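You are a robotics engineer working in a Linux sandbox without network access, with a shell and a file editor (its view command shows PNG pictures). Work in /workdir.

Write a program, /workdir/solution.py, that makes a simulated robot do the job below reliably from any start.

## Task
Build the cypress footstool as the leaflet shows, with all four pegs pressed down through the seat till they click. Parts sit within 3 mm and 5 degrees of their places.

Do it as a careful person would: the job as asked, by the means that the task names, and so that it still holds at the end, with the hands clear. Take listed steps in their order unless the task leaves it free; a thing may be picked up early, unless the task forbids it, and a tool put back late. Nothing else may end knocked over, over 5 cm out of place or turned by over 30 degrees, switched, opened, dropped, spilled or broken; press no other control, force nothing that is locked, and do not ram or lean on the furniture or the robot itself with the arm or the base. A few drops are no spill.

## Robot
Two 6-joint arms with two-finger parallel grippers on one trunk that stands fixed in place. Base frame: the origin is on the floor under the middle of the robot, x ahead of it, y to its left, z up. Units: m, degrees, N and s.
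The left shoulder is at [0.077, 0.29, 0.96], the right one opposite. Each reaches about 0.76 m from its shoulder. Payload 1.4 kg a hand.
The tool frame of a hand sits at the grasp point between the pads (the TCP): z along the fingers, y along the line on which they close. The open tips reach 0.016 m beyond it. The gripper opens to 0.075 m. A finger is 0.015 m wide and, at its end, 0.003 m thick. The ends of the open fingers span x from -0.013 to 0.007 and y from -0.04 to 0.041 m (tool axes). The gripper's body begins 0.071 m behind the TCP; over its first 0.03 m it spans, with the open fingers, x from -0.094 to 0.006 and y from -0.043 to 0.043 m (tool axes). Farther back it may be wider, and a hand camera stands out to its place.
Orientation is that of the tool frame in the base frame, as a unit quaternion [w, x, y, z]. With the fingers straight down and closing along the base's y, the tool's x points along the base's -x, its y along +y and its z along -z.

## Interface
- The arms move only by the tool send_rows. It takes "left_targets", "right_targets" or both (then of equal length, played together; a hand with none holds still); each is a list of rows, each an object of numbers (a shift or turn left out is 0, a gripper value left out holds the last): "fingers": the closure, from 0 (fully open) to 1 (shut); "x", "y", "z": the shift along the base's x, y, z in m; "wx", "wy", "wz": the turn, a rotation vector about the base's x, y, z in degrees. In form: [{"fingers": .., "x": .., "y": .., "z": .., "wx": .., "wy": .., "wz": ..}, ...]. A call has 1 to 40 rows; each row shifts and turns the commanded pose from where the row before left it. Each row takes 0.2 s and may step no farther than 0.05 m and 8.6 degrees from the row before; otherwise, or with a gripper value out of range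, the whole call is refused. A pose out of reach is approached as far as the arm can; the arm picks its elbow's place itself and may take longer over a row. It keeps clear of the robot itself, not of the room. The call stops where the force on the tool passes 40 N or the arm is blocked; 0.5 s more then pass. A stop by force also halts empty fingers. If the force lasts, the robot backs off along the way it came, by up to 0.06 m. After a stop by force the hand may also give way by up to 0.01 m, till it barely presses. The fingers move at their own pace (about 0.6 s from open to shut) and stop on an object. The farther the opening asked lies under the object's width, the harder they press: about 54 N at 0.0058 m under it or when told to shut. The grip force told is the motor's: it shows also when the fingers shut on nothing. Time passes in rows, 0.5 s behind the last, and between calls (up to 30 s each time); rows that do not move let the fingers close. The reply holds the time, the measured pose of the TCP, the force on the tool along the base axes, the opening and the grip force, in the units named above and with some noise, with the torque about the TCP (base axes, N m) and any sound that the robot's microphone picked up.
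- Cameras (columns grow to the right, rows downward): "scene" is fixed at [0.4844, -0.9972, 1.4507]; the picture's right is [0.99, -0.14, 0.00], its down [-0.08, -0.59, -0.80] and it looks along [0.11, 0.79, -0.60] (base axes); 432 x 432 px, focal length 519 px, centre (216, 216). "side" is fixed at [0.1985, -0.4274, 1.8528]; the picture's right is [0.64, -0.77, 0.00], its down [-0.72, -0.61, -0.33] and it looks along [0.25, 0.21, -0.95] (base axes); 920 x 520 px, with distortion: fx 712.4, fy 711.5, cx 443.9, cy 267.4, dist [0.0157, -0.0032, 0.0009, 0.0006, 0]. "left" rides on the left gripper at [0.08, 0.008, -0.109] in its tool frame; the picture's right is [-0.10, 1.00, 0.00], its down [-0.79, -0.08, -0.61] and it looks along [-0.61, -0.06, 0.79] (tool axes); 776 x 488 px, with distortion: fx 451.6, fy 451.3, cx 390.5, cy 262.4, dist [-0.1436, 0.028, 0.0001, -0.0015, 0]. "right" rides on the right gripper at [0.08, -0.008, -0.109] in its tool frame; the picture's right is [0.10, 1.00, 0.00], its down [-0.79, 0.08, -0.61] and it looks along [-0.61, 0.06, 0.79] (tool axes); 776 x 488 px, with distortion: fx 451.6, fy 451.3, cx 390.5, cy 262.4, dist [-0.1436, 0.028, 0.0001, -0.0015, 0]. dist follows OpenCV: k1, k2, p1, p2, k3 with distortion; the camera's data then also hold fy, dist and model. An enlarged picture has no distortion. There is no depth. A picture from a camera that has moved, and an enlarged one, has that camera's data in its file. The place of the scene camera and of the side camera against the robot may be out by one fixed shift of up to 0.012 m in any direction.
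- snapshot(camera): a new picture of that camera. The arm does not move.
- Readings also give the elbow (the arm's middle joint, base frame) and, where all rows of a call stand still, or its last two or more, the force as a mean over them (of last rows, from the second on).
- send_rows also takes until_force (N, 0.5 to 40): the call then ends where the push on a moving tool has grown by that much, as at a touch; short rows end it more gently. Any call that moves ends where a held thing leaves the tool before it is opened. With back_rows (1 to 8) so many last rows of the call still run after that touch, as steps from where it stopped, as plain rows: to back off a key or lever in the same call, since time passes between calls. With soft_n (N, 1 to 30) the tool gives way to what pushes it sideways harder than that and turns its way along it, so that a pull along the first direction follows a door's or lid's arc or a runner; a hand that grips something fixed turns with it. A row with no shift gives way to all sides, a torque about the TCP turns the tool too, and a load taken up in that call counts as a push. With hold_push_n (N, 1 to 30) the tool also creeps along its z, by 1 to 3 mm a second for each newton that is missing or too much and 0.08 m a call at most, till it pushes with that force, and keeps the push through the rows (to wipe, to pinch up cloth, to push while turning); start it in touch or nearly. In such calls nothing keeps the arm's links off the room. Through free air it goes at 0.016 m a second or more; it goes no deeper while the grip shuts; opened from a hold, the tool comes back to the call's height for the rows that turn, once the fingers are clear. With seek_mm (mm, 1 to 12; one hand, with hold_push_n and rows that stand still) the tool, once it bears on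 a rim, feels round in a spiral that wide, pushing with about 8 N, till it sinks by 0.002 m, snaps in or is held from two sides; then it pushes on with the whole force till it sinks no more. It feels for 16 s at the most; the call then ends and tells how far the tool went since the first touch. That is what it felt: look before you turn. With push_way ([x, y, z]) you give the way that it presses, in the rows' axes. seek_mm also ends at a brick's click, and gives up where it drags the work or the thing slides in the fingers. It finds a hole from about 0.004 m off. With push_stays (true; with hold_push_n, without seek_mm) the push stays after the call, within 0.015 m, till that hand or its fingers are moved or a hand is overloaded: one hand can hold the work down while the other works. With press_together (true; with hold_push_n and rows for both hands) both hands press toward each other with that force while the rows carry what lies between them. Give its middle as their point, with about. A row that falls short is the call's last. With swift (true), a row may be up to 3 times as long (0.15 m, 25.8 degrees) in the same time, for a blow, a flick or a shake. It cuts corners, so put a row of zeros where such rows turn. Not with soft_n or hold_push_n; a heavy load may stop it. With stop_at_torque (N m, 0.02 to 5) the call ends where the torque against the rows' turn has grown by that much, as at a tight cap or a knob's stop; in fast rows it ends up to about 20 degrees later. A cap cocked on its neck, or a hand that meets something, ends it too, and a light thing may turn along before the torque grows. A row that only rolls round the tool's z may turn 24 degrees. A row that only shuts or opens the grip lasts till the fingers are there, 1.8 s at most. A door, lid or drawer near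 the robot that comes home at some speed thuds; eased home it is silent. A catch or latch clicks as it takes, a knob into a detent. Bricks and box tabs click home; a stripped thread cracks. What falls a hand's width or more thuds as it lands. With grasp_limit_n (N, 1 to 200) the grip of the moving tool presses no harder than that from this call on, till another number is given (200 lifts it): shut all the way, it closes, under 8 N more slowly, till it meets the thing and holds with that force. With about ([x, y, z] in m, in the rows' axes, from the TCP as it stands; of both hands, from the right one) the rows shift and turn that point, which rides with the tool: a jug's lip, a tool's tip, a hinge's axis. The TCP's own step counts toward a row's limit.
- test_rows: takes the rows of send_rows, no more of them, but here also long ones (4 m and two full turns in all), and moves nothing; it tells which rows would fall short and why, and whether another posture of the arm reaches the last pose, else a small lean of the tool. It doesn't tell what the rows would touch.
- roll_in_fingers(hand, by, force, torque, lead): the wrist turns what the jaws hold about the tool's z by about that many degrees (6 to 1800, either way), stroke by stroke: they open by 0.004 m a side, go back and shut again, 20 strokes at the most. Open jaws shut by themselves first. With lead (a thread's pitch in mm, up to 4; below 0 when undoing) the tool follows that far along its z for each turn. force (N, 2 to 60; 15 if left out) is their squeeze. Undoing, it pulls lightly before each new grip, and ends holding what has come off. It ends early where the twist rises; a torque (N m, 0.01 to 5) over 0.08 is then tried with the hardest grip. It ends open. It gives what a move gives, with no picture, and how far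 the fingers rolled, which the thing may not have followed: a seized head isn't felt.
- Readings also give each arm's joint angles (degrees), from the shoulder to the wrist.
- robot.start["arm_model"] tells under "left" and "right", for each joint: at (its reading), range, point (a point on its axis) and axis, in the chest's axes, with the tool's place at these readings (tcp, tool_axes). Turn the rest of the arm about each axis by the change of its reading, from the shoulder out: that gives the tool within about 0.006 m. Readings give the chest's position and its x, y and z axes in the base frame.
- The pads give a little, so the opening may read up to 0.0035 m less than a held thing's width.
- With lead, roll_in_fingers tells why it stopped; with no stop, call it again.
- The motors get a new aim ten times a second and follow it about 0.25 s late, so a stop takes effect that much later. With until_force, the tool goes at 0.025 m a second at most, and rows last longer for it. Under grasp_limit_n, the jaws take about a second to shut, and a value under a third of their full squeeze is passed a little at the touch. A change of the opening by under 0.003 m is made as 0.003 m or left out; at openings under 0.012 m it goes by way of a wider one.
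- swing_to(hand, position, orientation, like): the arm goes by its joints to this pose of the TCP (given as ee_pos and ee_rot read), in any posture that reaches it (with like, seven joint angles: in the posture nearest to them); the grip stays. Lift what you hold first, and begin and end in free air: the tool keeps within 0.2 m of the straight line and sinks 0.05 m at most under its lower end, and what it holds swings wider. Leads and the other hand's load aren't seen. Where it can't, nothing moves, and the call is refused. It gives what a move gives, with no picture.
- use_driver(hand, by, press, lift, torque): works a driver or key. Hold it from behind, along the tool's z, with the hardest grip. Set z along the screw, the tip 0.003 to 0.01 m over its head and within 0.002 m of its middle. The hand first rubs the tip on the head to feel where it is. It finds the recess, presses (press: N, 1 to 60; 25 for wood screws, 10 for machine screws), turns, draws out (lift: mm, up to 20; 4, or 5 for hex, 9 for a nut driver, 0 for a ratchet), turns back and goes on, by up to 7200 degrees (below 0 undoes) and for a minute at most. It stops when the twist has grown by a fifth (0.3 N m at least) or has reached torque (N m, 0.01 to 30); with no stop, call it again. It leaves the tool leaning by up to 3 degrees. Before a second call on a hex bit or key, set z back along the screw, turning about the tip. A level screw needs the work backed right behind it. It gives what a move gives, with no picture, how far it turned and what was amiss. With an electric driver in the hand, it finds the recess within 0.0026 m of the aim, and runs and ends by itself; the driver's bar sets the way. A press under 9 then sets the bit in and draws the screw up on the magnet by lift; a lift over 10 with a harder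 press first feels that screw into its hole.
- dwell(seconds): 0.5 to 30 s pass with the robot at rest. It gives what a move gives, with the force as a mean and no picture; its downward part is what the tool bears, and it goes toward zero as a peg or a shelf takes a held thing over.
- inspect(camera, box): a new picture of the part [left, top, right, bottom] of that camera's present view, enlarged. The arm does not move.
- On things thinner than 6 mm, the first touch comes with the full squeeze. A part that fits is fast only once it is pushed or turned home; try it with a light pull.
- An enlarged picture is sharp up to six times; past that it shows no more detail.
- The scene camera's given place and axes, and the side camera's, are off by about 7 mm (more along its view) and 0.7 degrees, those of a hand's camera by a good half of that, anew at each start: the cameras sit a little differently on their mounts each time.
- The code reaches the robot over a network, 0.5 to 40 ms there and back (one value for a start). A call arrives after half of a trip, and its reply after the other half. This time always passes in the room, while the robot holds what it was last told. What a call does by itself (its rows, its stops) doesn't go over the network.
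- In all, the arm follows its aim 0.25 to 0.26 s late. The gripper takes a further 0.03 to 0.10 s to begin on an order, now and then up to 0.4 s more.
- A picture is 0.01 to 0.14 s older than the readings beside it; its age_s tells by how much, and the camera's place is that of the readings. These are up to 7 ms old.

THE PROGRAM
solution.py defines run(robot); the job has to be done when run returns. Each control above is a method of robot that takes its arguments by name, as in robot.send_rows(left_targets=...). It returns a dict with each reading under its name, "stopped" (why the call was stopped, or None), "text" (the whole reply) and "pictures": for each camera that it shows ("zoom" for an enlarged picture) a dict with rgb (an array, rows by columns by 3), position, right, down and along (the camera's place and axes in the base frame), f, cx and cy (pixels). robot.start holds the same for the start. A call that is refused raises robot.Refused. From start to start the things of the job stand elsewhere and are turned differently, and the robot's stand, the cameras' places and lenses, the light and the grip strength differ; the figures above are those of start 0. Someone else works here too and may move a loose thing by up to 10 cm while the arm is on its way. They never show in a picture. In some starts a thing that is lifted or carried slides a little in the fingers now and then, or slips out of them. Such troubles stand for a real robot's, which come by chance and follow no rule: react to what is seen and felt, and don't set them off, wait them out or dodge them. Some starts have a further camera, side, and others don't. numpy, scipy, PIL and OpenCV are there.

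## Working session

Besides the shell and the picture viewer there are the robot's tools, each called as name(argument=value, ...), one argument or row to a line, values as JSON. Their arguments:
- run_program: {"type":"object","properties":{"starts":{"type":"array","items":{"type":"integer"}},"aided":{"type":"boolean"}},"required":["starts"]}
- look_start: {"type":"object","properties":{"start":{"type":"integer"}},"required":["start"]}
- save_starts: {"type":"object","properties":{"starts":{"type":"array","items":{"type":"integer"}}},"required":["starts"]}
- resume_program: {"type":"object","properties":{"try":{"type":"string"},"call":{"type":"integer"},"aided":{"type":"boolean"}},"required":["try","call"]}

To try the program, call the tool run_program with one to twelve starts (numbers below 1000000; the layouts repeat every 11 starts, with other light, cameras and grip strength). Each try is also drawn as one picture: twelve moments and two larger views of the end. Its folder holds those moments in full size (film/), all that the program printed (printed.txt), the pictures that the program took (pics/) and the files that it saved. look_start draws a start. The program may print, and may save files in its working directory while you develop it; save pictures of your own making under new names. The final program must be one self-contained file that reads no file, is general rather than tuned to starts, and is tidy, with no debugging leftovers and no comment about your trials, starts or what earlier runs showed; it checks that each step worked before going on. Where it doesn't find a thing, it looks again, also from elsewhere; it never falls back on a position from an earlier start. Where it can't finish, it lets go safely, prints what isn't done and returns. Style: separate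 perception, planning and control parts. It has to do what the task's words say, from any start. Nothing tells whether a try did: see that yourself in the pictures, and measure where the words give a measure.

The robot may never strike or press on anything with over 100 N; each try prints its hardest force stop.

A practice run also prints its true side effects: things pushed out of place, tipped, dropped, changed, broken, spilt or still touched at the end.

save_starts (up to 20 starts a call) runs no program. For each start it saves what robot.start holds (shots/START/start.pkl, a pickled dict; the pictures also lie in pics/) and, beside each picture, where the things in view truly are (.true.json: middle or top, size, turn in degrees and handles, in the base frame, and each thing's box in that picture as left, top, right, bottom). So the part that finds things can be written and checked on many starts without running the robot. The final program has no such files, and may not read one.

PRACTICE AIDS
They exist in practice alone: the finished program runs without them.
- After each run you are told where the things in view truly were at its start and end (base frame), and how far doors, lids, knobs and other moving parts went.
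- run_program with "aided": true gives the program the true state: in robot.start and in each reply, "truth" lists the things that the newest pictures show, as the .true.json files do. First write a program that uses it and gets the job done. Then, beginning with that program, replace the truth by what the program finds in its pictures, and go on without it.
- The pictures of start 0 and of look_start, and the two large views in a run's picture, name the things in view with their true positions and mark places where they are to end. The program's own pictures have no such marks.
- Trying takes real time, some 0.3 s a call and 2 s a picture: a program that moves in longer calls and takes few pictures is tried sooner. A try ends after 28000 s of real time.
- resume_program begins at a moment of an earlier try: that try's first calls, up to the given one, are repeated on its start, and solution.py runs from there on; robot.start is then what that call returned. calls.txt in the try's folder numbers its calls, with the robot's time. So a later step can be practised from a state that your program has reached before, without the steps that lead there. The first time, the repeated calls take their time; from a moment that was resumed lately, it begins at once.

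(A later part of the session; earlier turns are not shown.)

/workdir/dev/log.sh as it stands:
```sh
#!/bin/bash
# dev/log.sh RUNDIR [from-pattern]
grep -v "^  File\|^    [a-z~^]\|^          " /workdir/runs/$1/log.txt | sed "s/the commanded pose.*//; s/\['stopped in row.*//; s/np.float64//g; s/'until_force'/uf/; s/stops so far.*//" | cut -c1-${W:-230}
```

```bash
cd /workdir; W=170 dev/log.sh 019_start45 | sed -n '/step at call 50 /,/step at call 246/p' | grep -v "n1 cmd\|^park\|^withdraw" | cut -c1-175
```

```text
== step at call 50 102s 16:34:00
= site [480.0 -125.0 740.0] y105.0 t0.0 built 0   
   51 105s r n4 cmd[-4.5 3.7 -3.8] 13.4d got[-4.3 4.5 -3.3] F[1 -1 2] w74.5 g0    
 look 53 ir 1.1s S 0.89/144 L 0.69/81 L 0.87/143 B 0.86/76 R 0.91/135 P 0.89/30 P 1.00/23 P 1.00/16 P 0.50/16 tool
take left peg [346.3 -13.6 746.0] y-156.5 t90.0  
   54 112s l n25 cmd[-111.8 -101.2 5.5] 154.1d got[-111.4 -102.4 7.2] F[1 0 0] w31.5 g0    
 look 55 l 0.9s b 0.12/17 P 0.00/39 p 0.70/39 tool l[1.9 3.6 -1.1] 0.8 s[4 5 5]
 look 55 l 0.6s b 0.17/18 P 0.00/39 p 0.70/39 tool l[1.9 3.6 -1.1] 0.8 s[4 5 5]
!! TROUBLE at 55 the peg is not where it was expected < take grasp look
== step at call 55 112s 16:34:21
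   56 116s l n11 cmd[1.5 -2.0 159.4] 0.0d got[1.4 -2.0 158.4] F[1 0 1] w31.5 g0    
survey 
   57 120s l n17 cmd[-97.7 388.6 43.6] 116.4d got[-97.3 390.5 44.7] F[0 -1 0] w74.9 g0    
   58 122s r n7 cmd[-52.8 -212.0 0.6] 24.0d got[-53.0 -212.2 2.1] F[-0 0 -0] w74.5 g0    
 look 62 iclr 2.5s S 0.91/379 L 0.88/326 L 0.91/222 B 0.89/133 R 0.97/179 P 0.95/32 P 0.46/61 P 1.00/21 P 1.00/41 tool l[-0.5 -0.7 0.2] 0.6 s[3 3 3] r[4.2 -0.9 1.8] 0.7 s
= site [480.0 -125.0 740.0] y105.0 t0.0 built 0   
   63 127s l n6 cmd[-20.1 -80.9 -1.7] 27.0d got[-21.2 -81.4 -3.3] F[0 0 1] w74.9 g0    
take right leg [409.9 -237.3 740.0] y114.8 t0.0  
   64 130s r n11 cmd[218.5 270.6 -84.2] 14.4d got[216.7 270.0 -85.9] F[2 0 0] w54.6 g0    
 look 66 rl 0.7s L 0.83/310 d[-0.1 -0.6 0.0] 0.1 p 0.66/29 tool l[1.0 0.5 -1.1] 0.1 s[2 2 3] r[1.5 0.2 2.3] 0.2 s[4 4 4]
   68 135s r n5 cmd[12.5 6.4 -62.9] 0.6d got[13.9 7.0 -62.3] F[0 0 2] w54.6 g0 {uf: 20.0}   
 look 69 r 0.4s L 0.86/108 d[0.7 -0.2 0.0] 0.1 p 0.57/35 tool r[1.1 -1.7 1.6] 0.4 s[3 3 3]
   73 141s r n2 cmd[0.2 0.0 24.8] 0.0d got[-0.8 -1.2 22.5] F[-1 -0 -2] w21.7 g54    
put_down right  
   74 148s r n31 cmd[46.9 201.3 5.4] 9.8d got[47.4 200.8 7.6] F[0 -0 -0] w21.7 g53    
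 look 76 rl 0.8s L* 0.84/234 d[0.7 0.1 0.4] 0.7 tool l[-1.4 -0.1 -0.3] 0.1 s[1 1 1] r[0.0 0.9 -0.2] 0.3 s[4 4 5]
   77 151s r n2 cmd[0.4 -1.7 -23.4] 0.9d got[0.4 -2.4 -22.9] F[-1 -0 -2] w21.7 g54 {uf: 20.0}   
   78 153s r n15 cmd[-0.0 -0.0 -14.5] 0.0d got[0.4 0.1 -4.6] F[-2 -1 -2] w21.7 g54 {uf: 8} STOP in row 8 (right hand): touch  
let_go right  
   80 155s r n5 cmd[-13.9 -4.5 67.6] 0.0d got[-13.3 -3.6 66.7] F[1 -0 -1] w54.6 g0    
 look 81 r 0.4s L 0.72/115 d[-0.5 0.6 0.0] 0.2 tool
== step at call 81 155s 16:35:48
= site [479.5 -125.2 740.0] y104.8 t0.0 built 1 leg[-0.0 -0.0 0.0] y-0.0 t0.0   
   82 157s l n4 cmd[2.8 0.2 63.3] 13.7d got[2.6 -0.4 63.2] F[-0 0 -2] w74.9 g0    
 look 84 il 0.6s S 0.94/325 L 0.99/99 B 0.96/35 R 0.96/53 P 0.90/18 P 0.98/38 P 0.93/30 P 1.00/11 L 0.84/117 tool l[0.8 0.7 0.6] 0.3 s[2 2 2]
take right leg [330.0 240.1 740.0] y-179.7 t0.0  
   85 162s r n15 cmd[-117.4 223.3 14.8] 79.0d got[-120.2 222.2 15.8] F[-1 -2 0] w54.6 g0    
 look 87 ri 0.4s s 0.69/25 L 0.89/225 tool r[-0.9 -2.8 -4.6] 0.8 s[5 4 6]
   89 167s r n6 cmd[-1.5 58.6 -62.4] 0.2d got[-0.6 58.9 -61.9] F[-1 -1 0] w54.6 g0 {uf: 20.0}   
 look 92 r 0.6s L 0.71/89 d[0.5 0.9 -0.0] 0.5 tool r[1.8 -2.2 -2.8] 0.4 s[4 3 5]
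   96 175s r n2 cmd[-0.1 -0.2 25.0] 0.0d got[-1.1 -2.4 21.1] F[-1 -2 -1] w21.3 g53    
fit_in right   
   97 185s r n40 cmd[220.1 -442.2 160.1] 74.3d got[217.6 -440.7 158.9] F[3 -0 -1] w21.3 g53    
   98 188s r n15 cmd[-47.7 -5.4 -155.5] 0.6d got[-48.0 -5.0 -153.7] F[0 0 -1] w21.3 g53    
 look 101 rli 1.3s L* 0.90/254 d[-1.0 0.8 1.4] 0.6 L 0.90/543 d[-0.2 0.6 0.1] 0.3 tool l[-0.6 0.3 0.6] 0.1 s[0 0 0] r[-0.6 0.3 1.0] 0.3 s[4 4 5]
   102 192s r n2 cmd[2.7 -3.8 -29.4] 0.6d got[1.8 -4.0 -27.7] F[0 -0 -2] w21.3 g53 {uf: 20.0}   
 look 106 ril 1.1s L* 0.93/251 d[-0.2 2.0 1.0] 0.1 L 0.93/514 tool r[-0.2 1.9 0.9] 0.1 s[2 2 3]
let_go right  
   116 202s r n6 cmd[-55.3 -15.5 67.0] 0.0d got[-53.4 -15.2 68.2] F[0 0 0] w54.6 g0    
 look 119 ril 1.0s L 0.92/433 d[-1.4 -1.3 0.0] 0.1 L 0.90/592 tool r[0.0 0.9 0.0] 0.3 s[3 3 4]
== step at call 119 202s 16:37:49
= site [480.0 -125.2 740.0] y105.0 t0.0 built 1 leg[-0.8 1.7 0.0] y-0.1 t0.0 leg[-0.0 0.0 0.1] y-0.0 t0.0   
 look 121 il 0.5s S 0.95/327 L 0.78/71 L 0.90/146 B 0.98/54 R 0.95/74 P 0.93/31 P 0.98/38 P 0.97/30 P 1.00/11 tool
take right leg [500.4 -208.3 740.0] y105.0 t0.0  
   122 206s r n6 cmd[42.9 12.1 -3.0] 28.7d got[42.4 12.8 -3.5] F[-1 -1 0] w54.6 g0    
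 look 124 rl 0.6s L 0.87/307 d[-0.3 -0.2 -0.0] 0.1 tool r[1.4 0.5 2.4] 0.5 s[3 4 4]
   126 211s r n5 cmd[13.1 3.5 -63.7] 0.3d got[10.9 3.4 -64.9] F[2 -0 0] w54.6 g0 {uf: 20.0}   
 look 128 r 0.4s L 0.90/100 d[0.4 0.2 -0.0] 0.1 tool r[0.9 -0.4 0.5] 0.1 s[3 3 3]
   132 218s r n2 cmd[0.1 0.0 24.9] 0.0d got[-0.2 -1.0 22.5] F[2 1 -2] w21.7 g53    
fit_in right   
   133 220s r n3 cmd[1.7 3.0 3.6] 0.3d got[3.3 2.7 5.4] F[-1 -1 -2] w21.7 g53    
 look 136 rcl 1.0s L* 0.92/309 d[0.3 0.0 0.2] 0.4 L 0.92/521 d[0.3 -0.4 0.1] 0.0 tool
   137 223s r n2 cmd[-1.4 -0.7 -24.8] 0.2d got[-1.9 -1.3 -24.4] F[1 0 -2] w21.7 g53 {uf: 20.0}   
 look 140 rlc 0.7s L* 0.97/331 d[-0.8 1.6 -0.3] 0.2 L 0.94/513 tool r[-0.6 1.7 0.3] 0.1 s[2 2 2]
let_go right  
   144 228s r n5 cmd[-14.0 -4.2 67.6] 0.0d got[-14.3 -2.4 68.1] F[1 0 0] w54.6 g0    
 look 147 rli 0.8s L 0.90/365 d[0.6 0.4 0.0] 0.1 L 0.87/606 tool r[1.0 -1.2 -0.0] 0.1 s[2 3 3]
== step at call 147 228s 16:39:02
= site [480.1 -125.1 740.0] y105.1 t0.0 built 2 leg[-0.0 -0.1 0.0] y-0.1 t0.0 leg[0.1 0.0 0.1] y-0.1 t0.0   
   148 232s l n4 cmd[-1.5 -0.9 -61.7] 12.4d got[-1.5 -0.8 -61.7] F[0 0 1] w74.9 g0    
 look 150 il 0.8s S 0.96/389 L 0.87/46 L 0.89/142 B 0.96/125 R 0.96/69 P 0.86/31 P 0.93/35 P 0.84/28 P 1.00/38 tool l[-0.1 -0.2 -0.7] 0.1 s[2 2 2]
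take right rail [432.6 -132.6 740.0] y165.3 t0.0  
   151 237s r n15 cmd[-141.5 102.8 -83.6] 36.2d got[-141.2 100.9 -82.4] F[0 0 0] w49.7 g0    
 look 153 rl 0.6s R 0.86/183 d[-0.0 -0.3 -0.0] 0.1 p 0.64/38 tool l[-0.3 -0.3 -0.5] 0.1 s[0 0 0] r[-0.7 -0.3 0.3] 0.3 s[4 4 4]
   155 242s r n4 cmd[29.8 -7.6 -41.5] 0.2d got[30.3 -7.5 -40.9] F[-1 -1 -0] w49.7 g0 {uf: 20.0}   
 look 156 r 0.3s R 0.91/58 d[-0.3 -0.7 0.1] 0.2 tool r[-0.4 0.3 -0.2] 0.5 s[3 3 3]
   162 250s r n2 cmd[-0.2 -0.1 25.0] 0.0d got[-2.4 0.3 23.5] F[1 1 -2] w17.5 g55    
put_down right  
   163 259s r n39 cmd[-6.4 -94.4 -7.6] 115.7d got[-4.4 -95.7 -6.5] F[1 0 0] w17.5 g55    
 look 165 rl 0.7s R* 0.83/156 d[4.5 -4.1 0.5] 0.8 tool l[-0.5 -0.0 0.3] 0.0 s[0 0 0] r[3.8 -3.5 0.7] 0.5 s[5 3 3]
   166 261s r n2 cmd[-5.7 6.1 -20.4] 0.9d got[-5.6 5.5 -19.6] F[1 0 -1] w17.5 g55 {uf: 20.0}   
   167 264s r n16 cmd[0.0 0.0 -15.1] 0.0d got[-0.3 0.5 -5.2] F[1 -0 1] w17.5 g55 {uf: 8} STOP in row 10 (right hand): touch  
let_go right  
   169 266s r n4 cmd[5.5 -30.6 47.0] 0.4d got[5.4 -29.8 45.7] F[-0 -0 0] w50.4 g0    
 look 170 r 0.4s l 0.55/19 R 0.92/54 d[0.7 -1.9 0.0] 0.0 tool r[1.5 0.5 -0.2] 0.4 s[4 3 3]
== step at call 170 266s 16:40:28
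= site [478.6 -125.4 740.0] y103.7 t0.0 built 1 leg[-0.9 -3.5 0.0] y0.4 t0.0 leg[-0.0 -0.0 -0.0] y0.0 t0.0   
   171 268s l n4 cmd[2.4 1.0 61.1] 12.5d got[2.8 0.5 60.3] F[-0 0 -1] w74.9 g0    
 look 173 il 0.7s S 0.95/330 L 0.88/88 L 0.87/145 B 0.98/54 R 0.95/83 P 0.93/31 P 0.98/38 P 0.94/30 P 1.00/11 tool l[1.1 0.3 0.2] 0.2 s[2 2 2]
take right leg [502.2 -207.7 740.0] y104.3 t0.0  
   174 273s r n16 cmd[116.2 25.0 98.5] 88.0d got[117.4 24.0 100.1] F[-1 -1 -0] w55.3 g0    
 look 176 rl 0.6s L 0.88/306 tool r[0.3 0.4 2.0] 0.2 s[3 4 4]
   178 278s r n5 cmd[14.1 4.6 -63.6] 0.4d got[14.9 6.0 -62.8] F[-1 0 0] w55.3 g0 {uf: 20.0}   
 look 179 r 0.3s L 0.88/98 d[0.3 0.4 -0.0] 0.1 tool r[0.7 0.2 0.1] 0.2 s[3 3 3]
   183 285s r n2 cmd[0.0 0.0 24.9] 0.0d got[-2.3 0.3 23.2] F[1 0 -3] w21.7 g53    
fit_in right   
   184 286s r n2 cmd[-0.3 0.2 2.3] 1.1d got[-0.4 -0.2 3.1] F[2 -0 -2] w21.7 g53    
 look 187 rlc 0.9s L* 0.94/331 d[-0.1 0.5 -0.1] 0.4 L 0.91/535 tool l[-0.3 0.4 1.0] 0.1 s[0 0 0] r[-0.4 0.5 -0.4] 0.2 s[2 2 2]
   188 288s r n2 cmd[0.2 -0.8 -23.0] 0.7d got[1.0 -0.2 -22.8] F[2 0 -2] w21.7 g53 {uf: 20.0}   
 look 192 rlc 0.6s L* 0.96/345 d[0.3 1.7 0.6] 0.2 L 0.90/515 tool r[0.2 1.6 0.4] 0.2 s[2 2 2]
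 look 197 rlc 0.9s L* 0.93/349 d[0.5 0.2 0.1] 0.2 L 0.91/516 tool
let_go right  
   204 299s r n5 cmd[-13.6 -3.7 67.7] 0.0d got[-12.5 -2.6 68.2] F[-1 -1 -0] w54.6 g0    
 look 207 rli 0.9s L 0.90/377 d[-0.6 -1.5 0.0] 0.4 L 0.87/597 tool r[0.5 -0.9 -0.3] 0.4 s[2 3 3]
== step at call 207 299s 16:42:05
= site [479.4 -124.7 740.0] y104.1 t0.0 built 1 leg[-1.5 0.7 0.0] y-0.3 t0.0 leg[-0.0 -0.0 0.1] y0.0 t0.0   
 look 209 il 0.5s S 0.94/327 L 0.86/72 L 0.91/145 B 0.98/54 R 0.92/88 P 0.89/31 P 0.93/38 P 0.92/29 P 1.00/11 tool
take right leg [499.6 -208.9 740.0] y103.9 t0.0  
   210 302s r n2 cmd[-1.6 -0.4 5.2] 0.1d got[-1.7 -0.5 6.3] F[2 0 -0] w54.6 g0    
 look 212 rl 0.5s L 0.85/317 tool r[-0.3 0.3 0.7] 0.1 s[1 1 1]
   214 307s r n5 cmd[15.1 3.7 -64.0] 0.0d got[15.6 4.4 -63.0] F[0 -0 1] w54.6 g0 {uf: 20.0}   
 look 215 r 0.3s L 0.87/98 d[0.3 0.3 0.0] 0.1 tool r[0.7 -0.0 0.6] 0.1 s[2 3 3]
   222 315s r n2 cmd[0.1 0.0 24.9] 0.0d got[0.3 -0.6 23.2] F[1 -0 -2] w21.7 g53    
fit_in right   
   223 316s r n2 cmd[-0.1 2.5 2.3] 0.3d got[0.2 2.3 2.7] F[1 1 -1] w21.7 g54    
 look 226 rlc 1.0s L* 0.93/330 d[-0.1 -0.6 -0.2] 0.2 L 0.92/527 d[0.1 -0.3 0.0] 0.1 tool r[-0.1 -0.6 -0.4] 0.2 s[2 3 3]
   227 319s r n2 cmd[-0.3 0.2 -22.5] 0.3d got[-1.2 1.2 -20.9] F[0 -1 -1] w21.7 g54 {uf: 20.0}   
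 look 233 rlc 0.9s L* 0.95/348 d[-0.6 1.5 -0.3] 0.3 L 0.92/513 tool r[-0.5 1.0 0.1] 0.3 s[2 2 2]
let_go right  
   243 331s r n5 cmd[-14.3 -3.6 67.8] 0.0d got[-12.7 -3.7 70.0] F[0 -1 0] w54.6 g0    
 look 246 rli 0.8s L 0.88/378 d[0.5 -0.5 0.0] 0.1 L 0.88/599 tool r[0.2 0.6 0.4] 0.1 s[2 3 3]
== step at call 246 331s 16:43:34
```

```bash
cd /workdir; wc -l src/*; cat dev/ed; cat src/a_base.py src/b_parts.py
```

```text
   125 src/a_base.py
   233 src/b_parts.py
   251 src/c_arm.py
   420 src/d_fit.py
   133 src/e_find.py
   289 src/f_world.py
   301 src/g1_space.py
   451 src/g2_moves.py
    79 src/g3_stool.py
   126 src/h_control.py
   246 src/i_skills.py
   210 src/j_job.py
     8 src/z_main.py
  2872 total
#!/bin/bash
cd /workdir; (echo "import sys; sys.path.insert(0,'/workdir/dev'); from edit import *"; cat) | python -
"""Builds the cypress footstool: two legs, the rail, the seat and four pegs."""

import itertools
import math
from dataclasses import dataclass
from functools import cache, cached_property

import cv2
import numpy as np
from scipy import fft
from scipy.sparse.csgraph import dijkstra
from scipy.spatial.transform import Rotation

# ======================================================================================
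# Geometry. Poses are 4 x 4 matrices in the base frame; lengths in m, angles in degrees.
# ======================================================================================

X, Y, Z = np.eye(3)


def turn(axis, degrees):
    """The rotation matrix about a unit axis."""
    return cv2.Rodrigues(np.asarray(axis, float) * math.radians(degrees))[0]


def pose(rotation=None, position=(0, 0, 0)):
    result = np.eye(4)
    if rotation is not None:
        result[:3, :3] = rotation
    result[:3, 3] = position
    return result


def shift(x=0.0, y=0.0, z=0.0):
    return pose(None, (x, y, z))


def upright(x, y, z, yaw):
    return pose(turn(Z, yaw), (x, y, z))


def raised(frame, height):
    return shift(z=height) @ frame


def inverse(frame):
    return pose(frame[:3, :3].T, -frame[:3, :3].T @ frame[:3, 3])


def carry(frame, points):
    """Takes points from a frame into its parent."""
    return np.asarray(points, float) @ frame[:3, :3].T + frame[:3, 3]


def spread_over(frames, points):
    """The same points carried by each of several poses."""
    return points @ np.swapaxes(frames[..., :3, :3], -1, -2) + frames[..., None, :3, 3]


def rotation_vector(rotation):
    """Axis times angle, in radians."""
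    return Rotation.from_matrix(rotation[:3, :3]).as_rotvec()


def difference(start, end):
    """The shift (m) and turn (degrees) from one pose to another, along the base axes."""
    return end[:3, 3] - start[:3, 3], np.degrees(rotation_vector(end[:3, :3] @ start[:3, :3].T))


def distance(start, end):
    step, spin = difference(start, end)
    return norm(step), norm(spin)


def miss(frame, wanted, points):
    """How far the worst of a frame's points is from its aim; height counts less."""
    return np.linalg.norm((carry(frame, points) - carry(wanted, points)) * [1, 1, 0.35], axis=1).max()


def between(start, end, share):
    step, spin = difference(start, end)
    return pose(turn(spin, share) @ start[:3, :3], start[:3, 3] + share * step)


def norm(vector):
    return float(np.linalg.norm(vector))


def unit(vectors):
    vectors = np.asarray(vectors, float)
    return vectors / np.maximum(np.linalg.norm(vectors, axis=-1, keepdims=True), 1e-12)


def heading(vector):
    return math.degrees(math.atan2(vector[1], vector[0]))


def yaw_of(frame):
    return heading(frame[:3, 0])


def wrap(degrees, period=360.0):
    return (degrees + period / 2) % period - period / 2


def angle_between(first, second):
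    return math.degrees(math.acos(np.clip(unit(first) @ unit(second), -1, 1)))


def aligning(first, second):
    """The smallest rotation that takes one direction to another."""
    return turn(unit(np.cross(first, second)), angle_between(first, second))


def skew(vector):
    return np.cross(np.eye(3), vector)


class Frame:
    """Something whose pose a fit may change."""

    def __init__(self, where):
        self.pose = where


# ======================================================================================
# The kit. A part's origin is the middle of its underside (a peg's: its middle), z is up,
# and x runs along the finished stool.
# ======================================================================================

TABLE = 0.74

LEG_THICK, LEG_WIDE, LEG_HIGH = 0.022, 0.135, 0.132
LEG_NOTCH, LEG_NOTCH_DEEP, LEG_BEVEL = 0.0192, 0.0295, 0.002
ARCH_WIDE, ARCH_HIGH = 0.068, 0.026
RAIL_LONG, RAIL_THICK, RAIL_HIGH = 0.228, 0.018, 0.0445
RAIL_NOTCH, RAIL_NOTCH_DEEP, RAIL_BEVEL, RAIL_CLIP = 0.0235, 0.0205, 0.002, (0.008, 0.012)
SEAT_LONG, SEAT_WIDE, SEAT_THICK, SEAT_BEVEL = 0.25, 0.15, 0.022, 0.004
GROOVE_WIDE, GROOVE_DEEP, GROOVE_BEVEL = 0.0235, 0.004, 0.0025
SLOT_LONG, SLOT_INNER, SLOT_OUTER = 0.084, 0.018, 0.044
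LEG_SPAN, HOLE_SPAN, LEG_HOLE, SEAT_HOLE = 0.17, 0.092, 0.013, 0.0135
BLOCK_LONG, BLOCK_WIDE, BLOCK_HIGH, BLOCK_PITCH, BLOCK_HOLE = 0.175, 0.036, 0.02, 0.045, 0.0134
PEG_LONG, PEG_THICK, PEG_BEVEL = 0.04, 0.012, (0.0022, 0.003)

SAMPLE_STEP = 0.004
NO_SLIVER = 0.05
CONTACT_SHADE = 0.0007  # a standing part's lower edge shows this much above its underside


class Shape:
    """Boxes for the bulk of a thing."""

    channel = "grey"
    fidelity = 0.0003  # how closely its outline in a picture follows the model
    faintest = 0.035  # the least contrast of an edge
    plainness = 1.0  # how much an edge counts that is seen in front of it

    def __init__(self, boxes):
        self.boxes = np.array(boxes, float)
        self.low, self.high = self.boxes[:, 0].min(0), self.boxes[:, 1].max(0)
        self.middle = (self.low + self.high) / 2
        self.radius = norm(self.high - self.low) / 2
        self.corners = np.array(list(itertools.product(*zip(self.low, self.high))))


class Board(Shape):
    """A wooden part: points along its sharp edges, with the two faces that meet there."""

    def __init__(self, boxes, edges):
        super().__init__(boxes)
        self.points, self.tangents, self.normals, self.across = (np.concatenate(column) for column in zip(*edges))
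        self.points[:, 2] = np.maximum(self.points[:, 2], CONTACT_SHADE)


class Leaflet(Shape):
    plainness = 0.25


class Peg(Shape):
    """A bevelled cylinder along z, told from its surroundings by its red."""

    channel = "red"
    fidelity = 0.0008
    faintest = 0.07

    def __init__(self):
        radius, end = PEG_THICK / 2, PEG_LONG / 2
        super().__init__([[(-radius, -radius, -end), (radius, radius, end)]])
        rings = [(radius - PEG_BEVEL[0], end), (radius, end - PEG_BEVEL[1])]
        angles = np.arange(32) * np.pi / 16
        self.rims = np.array([(r * math.cos(a), r * math.sin(a), side * z) for r, z in rings for side in (-1, 1) for a in angles])

    def outline(self, eye):
        """Points of the outline as seen from the eye, its direction there and the way to its redder side."""
        ahead = unit(-eye)
        first = unit(np.cross(ahead, X if abs(ahead[0]) < 0.7 else Y))
        rays = self.rims - eye
        flat = np.c_[rays @ first, rays @ np.cross(ahead, first)] / (rays @ ahead)[:, None]
        order = cv2.convexHull((flat * 1e3).astype(np.float32), returnPoints=False).ravel()
        order = np.r_[order, order[0]]
        walked = np.r_[0, np.cumsum(np.linalg.norm(np.diff(flat[order], axis=0), axis=1))]
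        stops = (np.arange(40) + 0.5) / 40 * walked[-1]
        here, beyond = (np.stack([np.interp(s, walked, c) for c in self.rims[order].T], 1) for s in (stops, stops + 1e-5))
        return here, unit(beyond - here), -here


def straight_edge(start, end, normals, across):
    """Samples of one edge; across holds, for each face, the way over it to its far side."""
    start, end = np.array(start, float), np.array(end, float)
    margin = 0.001 * unit(end - start)
    count = max(1, round(norm(end - start) / SAMPLE_STEP))
    shares = ((np.arange(count) + 0.5) / count)[:, None]
    points = start + margin + shares * (end - start - 2 * margin)
    return points, np.tile(unit(end - start), (count, 1)), np.tile(normals, (count, 1, 1)), np.tile(across, (count, 1, 1))


def prism_edges(half_outline, sideways, depth):
    """The edges of a board whose outline (sideways, z) is mirrored from its right half, listed upward."""
    outline = list(half_outline) + [(-u, z) for u, z in reversed(half_outline) if u > 0]
    corners = [u * sideways + z * Z for u, z in outline]
    front = np.cross(sideways, Z)
    edges = []
    for before, corner, after in zip(corners[-1:] + corners, corners, corners[1:] + corners[:1]):
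        out, out_before = unit(np.cross(after - corner, front)), unit(np.cross(corner - before, front))
        if norm(after - corner) > 0.005:
            for side in (front, -front):
                offset = side * depth / 2
                edges.append(straight_edge(corner + offset, after + offset, [out, side], [-side * depth, -out * 0.02]))
        if np.cross(out_before, out) @ front > 0.5:
            offset = front * depth / 2
            edges.append(straight_edge(corner - offset, corner + offset, [out_before, out], [before - corner, after - corner]))
    return edges


def hole_edge(x, y, z, width, count=14):
    angles = np.arange(count) * 2 * np.pi / count
    out = np.stack([np.cos(angles), np.sin(angles), np.zeros(count)], 1)
    up = np.tile(Z, (count, 1))
    return [x, y, z] + out * width / 2, np.cross(up, out), np.stack([up, -out], 1), np.stack([out, -up], 1) * NO_SLIVER


def make_leg():
    side, notch, floor, arch = LEG_WIDE / 2, LEG_NOTCH / 2, LEG_HIGH - LEG_NOTCH_DEEP, ARCH_WIDE / 2
    outline = [(arch * math.sin(a), ARCH_HIGH * math.cos(a)) for a in np.linspace(0, np.pi / 2, 6)]
    outline += [(side, 0), (side, LEG_HIGH), (notch + LEG_BEVEL, LEG_HIGH), (notch, LEG_HIGH - LEG_BEVEL), (notch, floor)]
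    edges = prism_edges(outline, Y, LEG_THICK) + [hole_edge(0, s * HOLE_SPAN / 2, LEG_HIGH, LEG_HOLE) for s in (-1, 1)]
    x = LEG_THICK / 2
    boxes = [[(-x, -side, 0), (x, -notch, LEG_HIGH)], [(-x, notch, 0), (x, side, LEG_HIGH)], [(-x, -side, 0), (x, side, floor)]]
    return Board(boxes, edges)


def make_rail():
    end, inner, outer = RAIL_LONG / 2, (LEG_SPAN - RAIL_NOTCH) / 2, (LEG_SPAN + RAIL_NOTCH) / 2
    outline = [(inner - RAIL_BEVEL, 0), (inner, RAIL_BEVEL), (inner, RAIL_NOTCH_DEEP), (outer, RAIL_NOTCH_DEEP),
               (outer, RAIL_BEVEL), (outer + RAIL_BEVEL, 0), (end - RAIL_CLIP[0], 0), (end, RAIL_CLIP[1]), (end, RAIL_HIGH)]
    y = RAIL_THICK / 2
    spans = [(-end, end, RAIL_NOTCH_DEEP), (-inner, inner, 0), (-end, -outer, 0), (outer, end, 0)]
    return Board([[(a, -y, z), (b, y, RAIL_HIGH)] for a, b, z in spans], prism_edges(outline, X, RAIL_THICK))


def seat_holes():
    return [np.array([a * LEG_SPAN / 2, b * HOLE_SPAN / 2, SEAT_THICK]) for a in (-1, 1) for b in (-1, 1)]


def make_seat():
    end, inner, outer = SEAT_LONG / 2, (LEG_SPAN - GROOVE_WIDE) / 2, (LEG_SPAN + GROOVE_WIDE) / 2
    outline = [(inner - GROOVE_BEVEL, 0), (inner, GROOVE_BEVEL), (inner, GROOVE_DEEP), (outer, GROOVE_DEEP),
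               (outer, GROOVE_BEVEL), (outer + GROOVE_BEVEL, 0), (end, 0), (end, SEAT_THICK - SEAT_BEVEL),
               (end - SEAT_BEVEL, SEAT_THICK)]
    edges = prism_edges(outline, X, SEAT_WIDE) + [hole_edge(*hole, SEAT_HOLE) for hole in seat_holes()]
    for side in (-1, 1):
        near, far = sorted((side * SLOT_INNER, side * SLOT_OUTER))
        x = SLOT_LONG / 2
        corners = np.array([(-x, near, SEAT_THICK), (x, near, SEAT_THICK), (x, far, SEAT_THICK), (-x, far, SEAT_THICK)])
        for corner, after in zip(corners, np.roll(corners, -1, 0)):
            out = unit(np.cross(after - corner, Z))
            edges.append(straight_edge(corner, after, [Z, -out], [out * NO_SLIVER, -Z * NO_SLIVER]))
    x, y = SLOT_LONG / 2, SEAT_WIDE / 2
    spans = [(-end, -y, -x, y), (x, -y, end, y), (-end, -y, end, -SLOT_OUTER), (-end, SLOT_OUTER, end, y),
             (-end, -SLOT_INNER, end, SLOT_INNER)]
    return Board([[(a, b, 0), (c, d, SEAT_THICK)] for a, b, c, d in spans], edges)


def make_block():
    x, y = BLOCK_LONG / 2, BLOCK_WIDE / 2
    edges = prism_edges([(x, 0), (x, BLOCK_HIGH)], X, BLOCK_WIDE)
    edges += [hole_edge((k - 1.5) * BLOCK_PITCH, 0, BLOCK_HIGH, BLOCK_HOLE) for k in range(4)]
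    return Board([[(-x, -y, 0), (x, y, BLOCK_HIGH)]], edges)


def joined(boards):
    """One shape from some (board, pose) pairs."""
    boxes = [box + place[:3, 3] for board, place in boards for box in board.boxes]
    return Board(boxes, [(board.points + place[:3, 3], board.tangents, board.normals, board.across) for board, place in boards])


LEG, RAIL, SEAT, BLOCK, PEG = make_leg(), make_rail(), make_seat(), make_block(), Peg()

# The places of the parts in the stool.
HALF_TURN = pose(turn(Z, 180))
LEG_PLACES = [shift(x=side * LEG_SPAN / 2) for side in (-1, 1)]
RAIL_PLACE = shift(z=LEG_HIGH - LEG_NOTCH_DEEP - RAIL_NOTCH_DEEP)
SEAT_PLACE = shift(z=LEG_HIGH - GROOVE_DEEP)
HOLE_PLACES = [SEAT_PLACE @ shift(*hole) for hole in seat_holes()]
PEG_LOOSE = 0.0225  # how deep a peg drops into its hole by itself

STOOL = joined([(LEG, place) for place in LEG_PLACES] + [(RAIL, RAIL_PLACE), (SEAT, SEAT_PLACE)])
NAMES = {LEG: "leg", RAIL: "rail", SEAT: "seat", BLOCK: "block", PEG: "peg", STOOL: "stool"}


class Body(Frame):
    """A thing in the room; floor is the height of the level top on which it is known to rest, if any."""

    def __init__(self, shape, where, floor=TABLE):
        super().__init__(where)
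        self.shape, self.floor = shape, floor

    @property
    def middle(self):
        return carry(self.pose, self.shape.middle)

    @property
    def corners(self):
        return carry(self.pose, self.shape.corners)


def on_end(where):
    return abs(where[2, 2]) > 0.8


def levelled(shape, where, floor=TABLE):
    """The nearest pose in which a shape rests on a level top."""
    axes = where[:3, :3].T
    if shape is PEG and not on_end(where):
        return lying_peg(where[0, 3], where[1, 3], heading(axes[2]), floor)
    up = axes[np.abs(axes[:, 2]).argmax()]
    rotation = aligning(up * np.sign(up[2]), Z) @ where[:3, :3]
    lowest = (shape.corners @ rotation.T)[:, 2].min()
    return pose(rotation, (where[0, 3], where[1, 3], floor - lowest))


def lying_peg(x, y, facing, floor=TABLE):
    return upright(x, y, floor + PEG_THICK / 2, facing) @ pose(turn(Y, 90))


def standing_peg(hole, depth):
    return hole @ shift(z=PEG_LONG / 2 - depth)


def facing_like(where, wanted):
    """A board's pose, or the same turned half round, whichever is nearer to another pose."""
    return where if where[:3, 0] @ wanted[:3, 0] > 0 else where @ HALF_TURN


def is_at(where, wanted, metres, degrees):
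    """Whether a board is this near to a pose, either way round."""
    step, spin = distance(facing_like(where, wanted), wanted)
    return step <= metres and spin <= degrees
```

```bash
cd /workdir; cat src/f_world.py
```

```text
# ======================================================================================
# Perception, third part: keeping track of where everything is.
# ======================================================================================

KIT = {SEAT: 1, LEG: 2, BLOCK: 1, RAIL: 1, PEG: 4}
FALLEN = {LEG: [pose(turn(Y, 90)), pose(turn(X, 90))], RAIL: [pose(turn(X, 90))]}
FRESH, RELEASED, SURVEYED, SETTLED = 0.008, 0.003, 0.0015, 0.0004  # how far off a body's place may be
MOVED = 0.02  # a body that fits only this far from its place has been moved, perhaps between two pictures
SEEN = 0.55  # the support from which a body counts as seen


@dataclass
class Support:
    """For each view of a body, the share of its edge samples that lie on the picture's edges, and their number."""

    shares: np.ndarray
    counts: np.ndarray

    @property
    def share(self):
        return self.shares @ self.counts / self.counts.sum()

    @property
    def is_firm(self):
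        """Whether the views bear the body out together, and none of them clearly speaks against it."""
        return min(self.share, (self.shares + 0.25 + 10 / self.counts).min()) >= SEEN


class Camera:
    """A camera that rides on an arm, or stands fixed if arm is None."""

    def __init__(self, name, picture, arm=None):
        self.name, self.arm = name, arm
        self.size = np.array(picture["rgb"].shape[1::-1])
        self.f, self.centre = picture["f"], np.array([picture["cx"], picture["cy"]])
        self.bulge = picture["dist"][:2] if picture.get("dist") is not None else (0, 0)
        if arm is None:
            self.frame, self.mount, self.doubt = Frame(camera_pose(picture)), np.eye(4), spread(0.008, 0.6)
        else:
            self.frame, self.mount = arm.tool, inverse(arm.reading) @ camera_pose(picture)

    @property
    def pose(self):
        return self.frame.pose @ self.mount

    def calibrate(self, pictures):
        """Finds where a hand's camera truly sits, from its view of the open fingers."""
        mount, fingers = Frame(self.mount), Body(Fingers(self.arm.opening), np.eye(4))
        views = [View(picture, mount) for picture in pictures]
        fit = Fit(views, [Tie(mount, self.mount, spread(0.003, 0.3))])
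        for view in views:
            fit.align(view, [fingers])
        if fit.support()[0] > SEEN:
            self.mount = mount.pose

    def box_around(self, points):
        """The part of the picture that holds these points; None if most of them lie outside it."""
        local = carry(inverse(self.pose), points)
        flat = local[:, :2] / np.maximum(local[:, 2:], 1e-3)
        square = np.minimum((flat ** 2).sum(1, keepdims=True), 2)
        pixels = flat * (1 + self.bulge[0] * square + self.bulge[1] * square ** 2) * self.f + self.centre
        if ((pixels > 0) & (pixels < self.size)).all(1).mean() < 0.5:
            return None
        low, high = pixels.min(0).clip(0), np.minimum(pixels.max(0), self.size)
        half = self.size / 2 * np.clip(((high - low + 12) / self.size).max(), 1 / 6, 1)
        middle = ((low + high) / 2).clip(half, self.size - half)
        return np.rint(np.r_[middle - half, middle + half]).astype(int).tolist()

    def blank(self, box):
        """An empty picture with about the geometry that this part of the view will have, once enlarged."""
        scale = self.size[0] / (box[2] - box[0])
        cx, cy = (self.centre - box[:2]) * scale
        return {"rgb": np.zeros((*self.size[::-1], 3), np.uint8), "f": self.f * scale, "cx": cx, "cy": cy}


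class Eyes:
    """Takes pictures, and fits the bodies, the tools and the cameras to them."""

    def __init__(self, robot, arms):
        self.robot, self.arms = robot, arms
        pictures = robot.start["pictures"]
        self.fixed = [Camera(name, pictures[name]) for name in ("side", "scene") if name in pictures]
        self.on_hand = {arm: Camera(arm.hand, pictures[arm.hand], arm) for arm in arms}
        self.kit, self.bodies, self.doubts = dict(KIT), [], {}
        self.table = self.leaflet = None

    def all(self, shape):
        return [body for body in self.bodies if body.shape is shape]

    def solids(self):
        return self.bodies + [self.leaflet] * (self.leaflet is not None)

    def add(self, body, metres):
        self.bodies.append(body)
        self.doubts[body] = metres

    def retire(self, body):
        """Stops looking for a body, which has become a part of another."""
        self.bodies.remove(body)
        self.kit[body.shape] -= 1

    def unsure(self, body, metres):
        self.doubts[body] = max(self.doubts[body], metres)

    def picture(self, camera):
        return self.robot.snapshot(camera=camera.name)["pictures"][camera.name]

    def view(self, camera, picture=None):
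        view = View(picture or self.picture(camera), camera.frame, camera.mount)
        view.camera = camera
        for arm in self.arms:
            *links, tool = arm.links()
            lumps = finger_lumps(arm.opening) + palm_lumps(arm.opening)
            view.palms.append(carry(tool, (-0.045, 0, -0.06)))
            margin = 0.0015
            if arm is not camera.arm:
                margin += 2 * math.sqrt(np.trace(arm.tool_doubt()[:3, :3]) / 3)
                lumps += MOTOR_LUMPS + CAMERA_LUMPS
                for link, corners in ARM_LUMPS.items():
                    view.cover(carry(links[link], corners.reshape(-1, 3)), 0.014)
            for corners in lumps:
                view.cover(carry(tool, corners.reshape(-1, 3)), min(margin, 0.012))
        return view

    def close_views(self, arm, bodies, points, count):
        """Enlarged views of some points, from the cameras off this arm that show the most of these bodies."""
        options = []
        for camera in [*self.on_hand.values(), *self.fixed]:
            if camera.arm is not arm and (box := camera.box_around(points)):
                trial = self.view(camera, camera.blank(box))
                fewest = min(len(s.points) if (s := sight(trial, body, self.solids())) else 0 for body in bodies)
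                sharpness = min(trial.f / norm(camera.pose[:3, 3] - points.mean(0)), 3000)
                options += [(math.sqrt(fewest) * sharpness, camera, box)] * (fewest > 0)
        return [self.view(camera, self.robot.inspect(camera=camera.name, box=box)["pictures"]["zoom"])
                for _, camera, box in sorted(options, key=lambda option: -option[0])[:count]]

    def _body_tie(self, body):
        metres = self.doubts[body]
        for arm in self.arms:
            if arm.load is body:
                return Tie(body, arm.in_hand, spread((metres, 0.0003, metres), (0.7, 1000 * metres, 0.7), arm.tool.pose), arm.tool)
        degrees = metres * 50 / body.shape.radius
        if body.floor is None:
            return Tie(body, body.pose, spread(metres, min(degrees, 3.0)))
        tilt = 0.3 if body.shape is PEG else 0.05
        return Tie(body, levelled(body.shape, body.pose, body.floor), spread((metres, metres, 0.0001), (tilt, tilt, degrees)))

    def track(self, views, focus=()):
        """Fits all that these views show; gives, for each such body, how well they bear it out."""
        loads = [arm.load for arm in self.arms if arm.load is not None]
        arms = [arm for arm in self.arms if arm.load is not None or any(view.camera.arm is arm for view in views)]
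        cameras = [camera for camera in self.fixed if any(view.camera is camera for view in views)]
        bodies = [body for body in self.bodies if body in loads or any(sight(view, body) for view in views)]
        before = {body: body.pose for body in bodies}
        ties = [Tie(arm.tool, arm.tool.pose, arm.tool_doubt()) for arm in arms] + [self._body_tie(body) for body in bodies]
        ties += [Tie(camera.frame, camera.frame.pose, camera.doubt + (not loads) * spread(0.0003, 0.02)) for camera in cameras]
        fit = Fit(views, ties, self.solids())
        tallies = {}
        for view in views:
            for body, (share, expected) in self._align(fit, view, bodies, loads, focus).items():
                if expected > 0:
                    tallies.setdefault(body, []).append((share, expected))
        for arm in arms:
            if arm.load is not None:
                arm.in_hand = inverse(arm.tool.pose) @ arm.load.pose
            arm.learn(arm.tool.pose, fit.doubt(arm.tool))
        for camera in cameras:
            camera.doubt = fit.doubt(camera.frame)
        for body in set(bodies) - set(loads):
            if fit.chosen(None, [body]):
                self.doubts[body] = np.clip(0.5 * self.doubts[body], SETTLED, SURVEYED)
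            else:
                body.pose = before[body]
        return {body: Support(*np.transpose(tally)) for body, tally in tallies.items()}

    def find_again(self, views, focus):
        """Tracks, and starts afresh with a wider range if some of the focus fit badly; gives the ones that still do."""
        frames = [*self.bodies, *(camera.frame for camera in self.fixed), *(arm.tool for arm in self.arms)]
        before = [(thing, dict(vars(thing))) for thing in [*frames, *self.fixed, *self.arms]]
        places = {body: body.middle for body in focus if all(body is not arm.load for arm in self.arms)}
        unseen = []
        for order in (views, views[:1] + views[:0:-1]):
            supports = self.track(order, focus)
            unseen = [body for body in focus if (not supports[body].is_firm if body in supports else body in unseen)
                      or norm(body.middle - places.get(body, body.middle)) > MOVED]
            if not unseen:
                break
            for thing, state in before:
                vars(thing).update(state)
            for body in unseen:
                self.unsure(body, FRESH)
        return unseen

    @staticmethod
    def _align(fit, view, bodies, loads, focus):
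        """Lays the bodies on one view, and keeps in the fit those that it bears out."""
        resting = [body for body in bodies if body not in loads]
        own_load = view.camera.arm is not None and view.camera.arm.load is not None
        supports = {}
        for group in (loads, resting) if own_load else (resting, loads):
            if not group:
                continue
            fit.align(view, group)
            for body in group:
                if body in focus and len(group) > 1 and fit.support([view], [body])[0] < 0.7:
                    fit.align(view, [body])
                share, expected = fit.support([view], [body])
                ends_share, ends_expected = fit.support([view], [body], ends_only=True)
                supports[body] = min(share, ends_share + 0.15 + 1 / max(ends_expected, 1)), expected
            poor = [body for body in group if supports[body][0] < 0.45 and fit.chosen([view], [body])]
            if poor:
                fit.drop([view], poor)
                fit.step()
                fit.step()
        return supports

    def misplaced(self, views, trusted=()):
        """The bodies that are not where the views should show them."""
        loose = [body for body in self.bodies if body not in trusted]
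        supports = self.track(views, loose) if self.bodies else {}
        return [body for body in loose if body in supports and supports[body].share < 0.45 and supports[body].counts.sum() > 8]

    def missing(self):
        return [shape for shape, count in self.kit.items() for _ in range(count - len(self.all(shape)))]

    def take_stock(self, views, trusted=()):
        """Checks the known bodies against some views, and searches these for the others."""
        self._weed(views, trusted)
        boards = [shape for shape in self.kit if shape is not PEG]
        for shapes, fallen in ((boards, False), ([PEG], False), (boards + [PEG], False), (FALLEN, True)):
            count = len(self.bodies)
            for k, view in enumerate(views):
                wanted = [shape for shape in shapes if shape in self.missing()]
                untried = self.table is None and PEG not in shapes
                if wanted and self.bodies and untried:
                    self.track([view])
                for shape in wanted:
                    self._adopt(self._guesses(shape, view, fallen), view, views[:k + 1] if untried else views)
            if len(self.bodies) > count:
                self._weed(views, trusted)
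        if self.table is None and self.bodies:
            self.track(views)
            self.table = find_table(views, self.bodies)
            self.leaflet = find_leaflet(views, self.table)

    def _weed(self, views, trusted):
        for body in self.misplaced(views, trusted):
            self.bodies.remove(body)

    def _guesses(self, shape, view, fallen):
        """Bodies of one shape that a view may show."""
        if shape is not PEG:
            rests = [shift(z=-TABLE) @ levelled(shape, rest) for rest in (FALLEN[shape] if fallen else [np.eye(4)])]
            return [Body(shape, guess) for rest in rests for guess in top_face_guesses(view, shape, rest, self.kit[shape] + 2)]
        guesses = [Body(PEG, guess) for guess in peg_guesses(view, TABLE)]
        for top in self.all(SEAT) + self.all(STOOL):
            floor = top.corners[:, 2].max()
            guesses += [Body(PEG, guess, floor) for guess in peg_guesses(view, floor)
                        if (np.abs(carry(inverse(top.pose), guess[:3, 3])[:2]) < top.shape.high[:2]).all()]
        return guesses + [Body(PEG, standing_peg(stool.pose @ hole, PEG_LOOSE), None) for stool in self.all(STOOL) for hole in HOLE_PLACES]

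    def _adopt(self, guesses, view, witnesses):
        """Takes on those guesses that the witnesses bear out, as far as bodies are missing."""
        found = []
        for body in guesses:
            if not self._is_taken(body, view):
                slack = (0.004, 0.5) if len(witnesses) == 1 or body.floor is None else (0.001, 0.2)
                sideways = 0.001 if body.floor is None else 0.005
                doubt = spread((sideways, sideways, slack[0]), (slack[1], slack[1], 0.3 / body.shape.radius))
                fit = Fit(witnesses, [Tie(body, body.pose, doubt)], self.solids())
                share, expected = fit.refine([view], [body], (4, 3)).refine(witnesses, [body], (4, 2.5)).support()
                found.append(((share - 0.5) * math.sqrt(expected), body))
        for score, body in sorted(found, key=lambda entry: -entry[0]):
            if score > (0.4 if body.shape is PEG else 0.8) and body.shape in self.missing() and not self._is_taken(body, view):
                self.add(body, SURVEYED if body.floor is None else FRESH)

    def _is_taken(self, body, view):
        """Whether a body would stand partly inside one that is known, or is a known peg seen in another way."""
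        eye = view.pose[:3, 3]
        if body.shape is PEG and any(norm(np.cross(unit(body.middle - eye), peg.middle - eye)) < 0.007 for peg in self.all(PEG)):
            return True
        inner = body.shape.middle + (body.shape.corners - body.shape.middle) * np.linspace(0, 0.7, 5)[:, None, None]
        points = carry(body.pose, inner.reshape(-1, 3))
        for other in self.all(PEG) if body.floor is None else self.solids():
            local = carry(inverse(other.pose), points)[:, None]
            boxes = other.shape.boxes if body.shape is PEG else np.array([(other.shape.low, other.shape.high)])
            if ((local > boxes[:, 0]) & (local < boxes[:, 1])).all(2).any():
                return True
        return False
```

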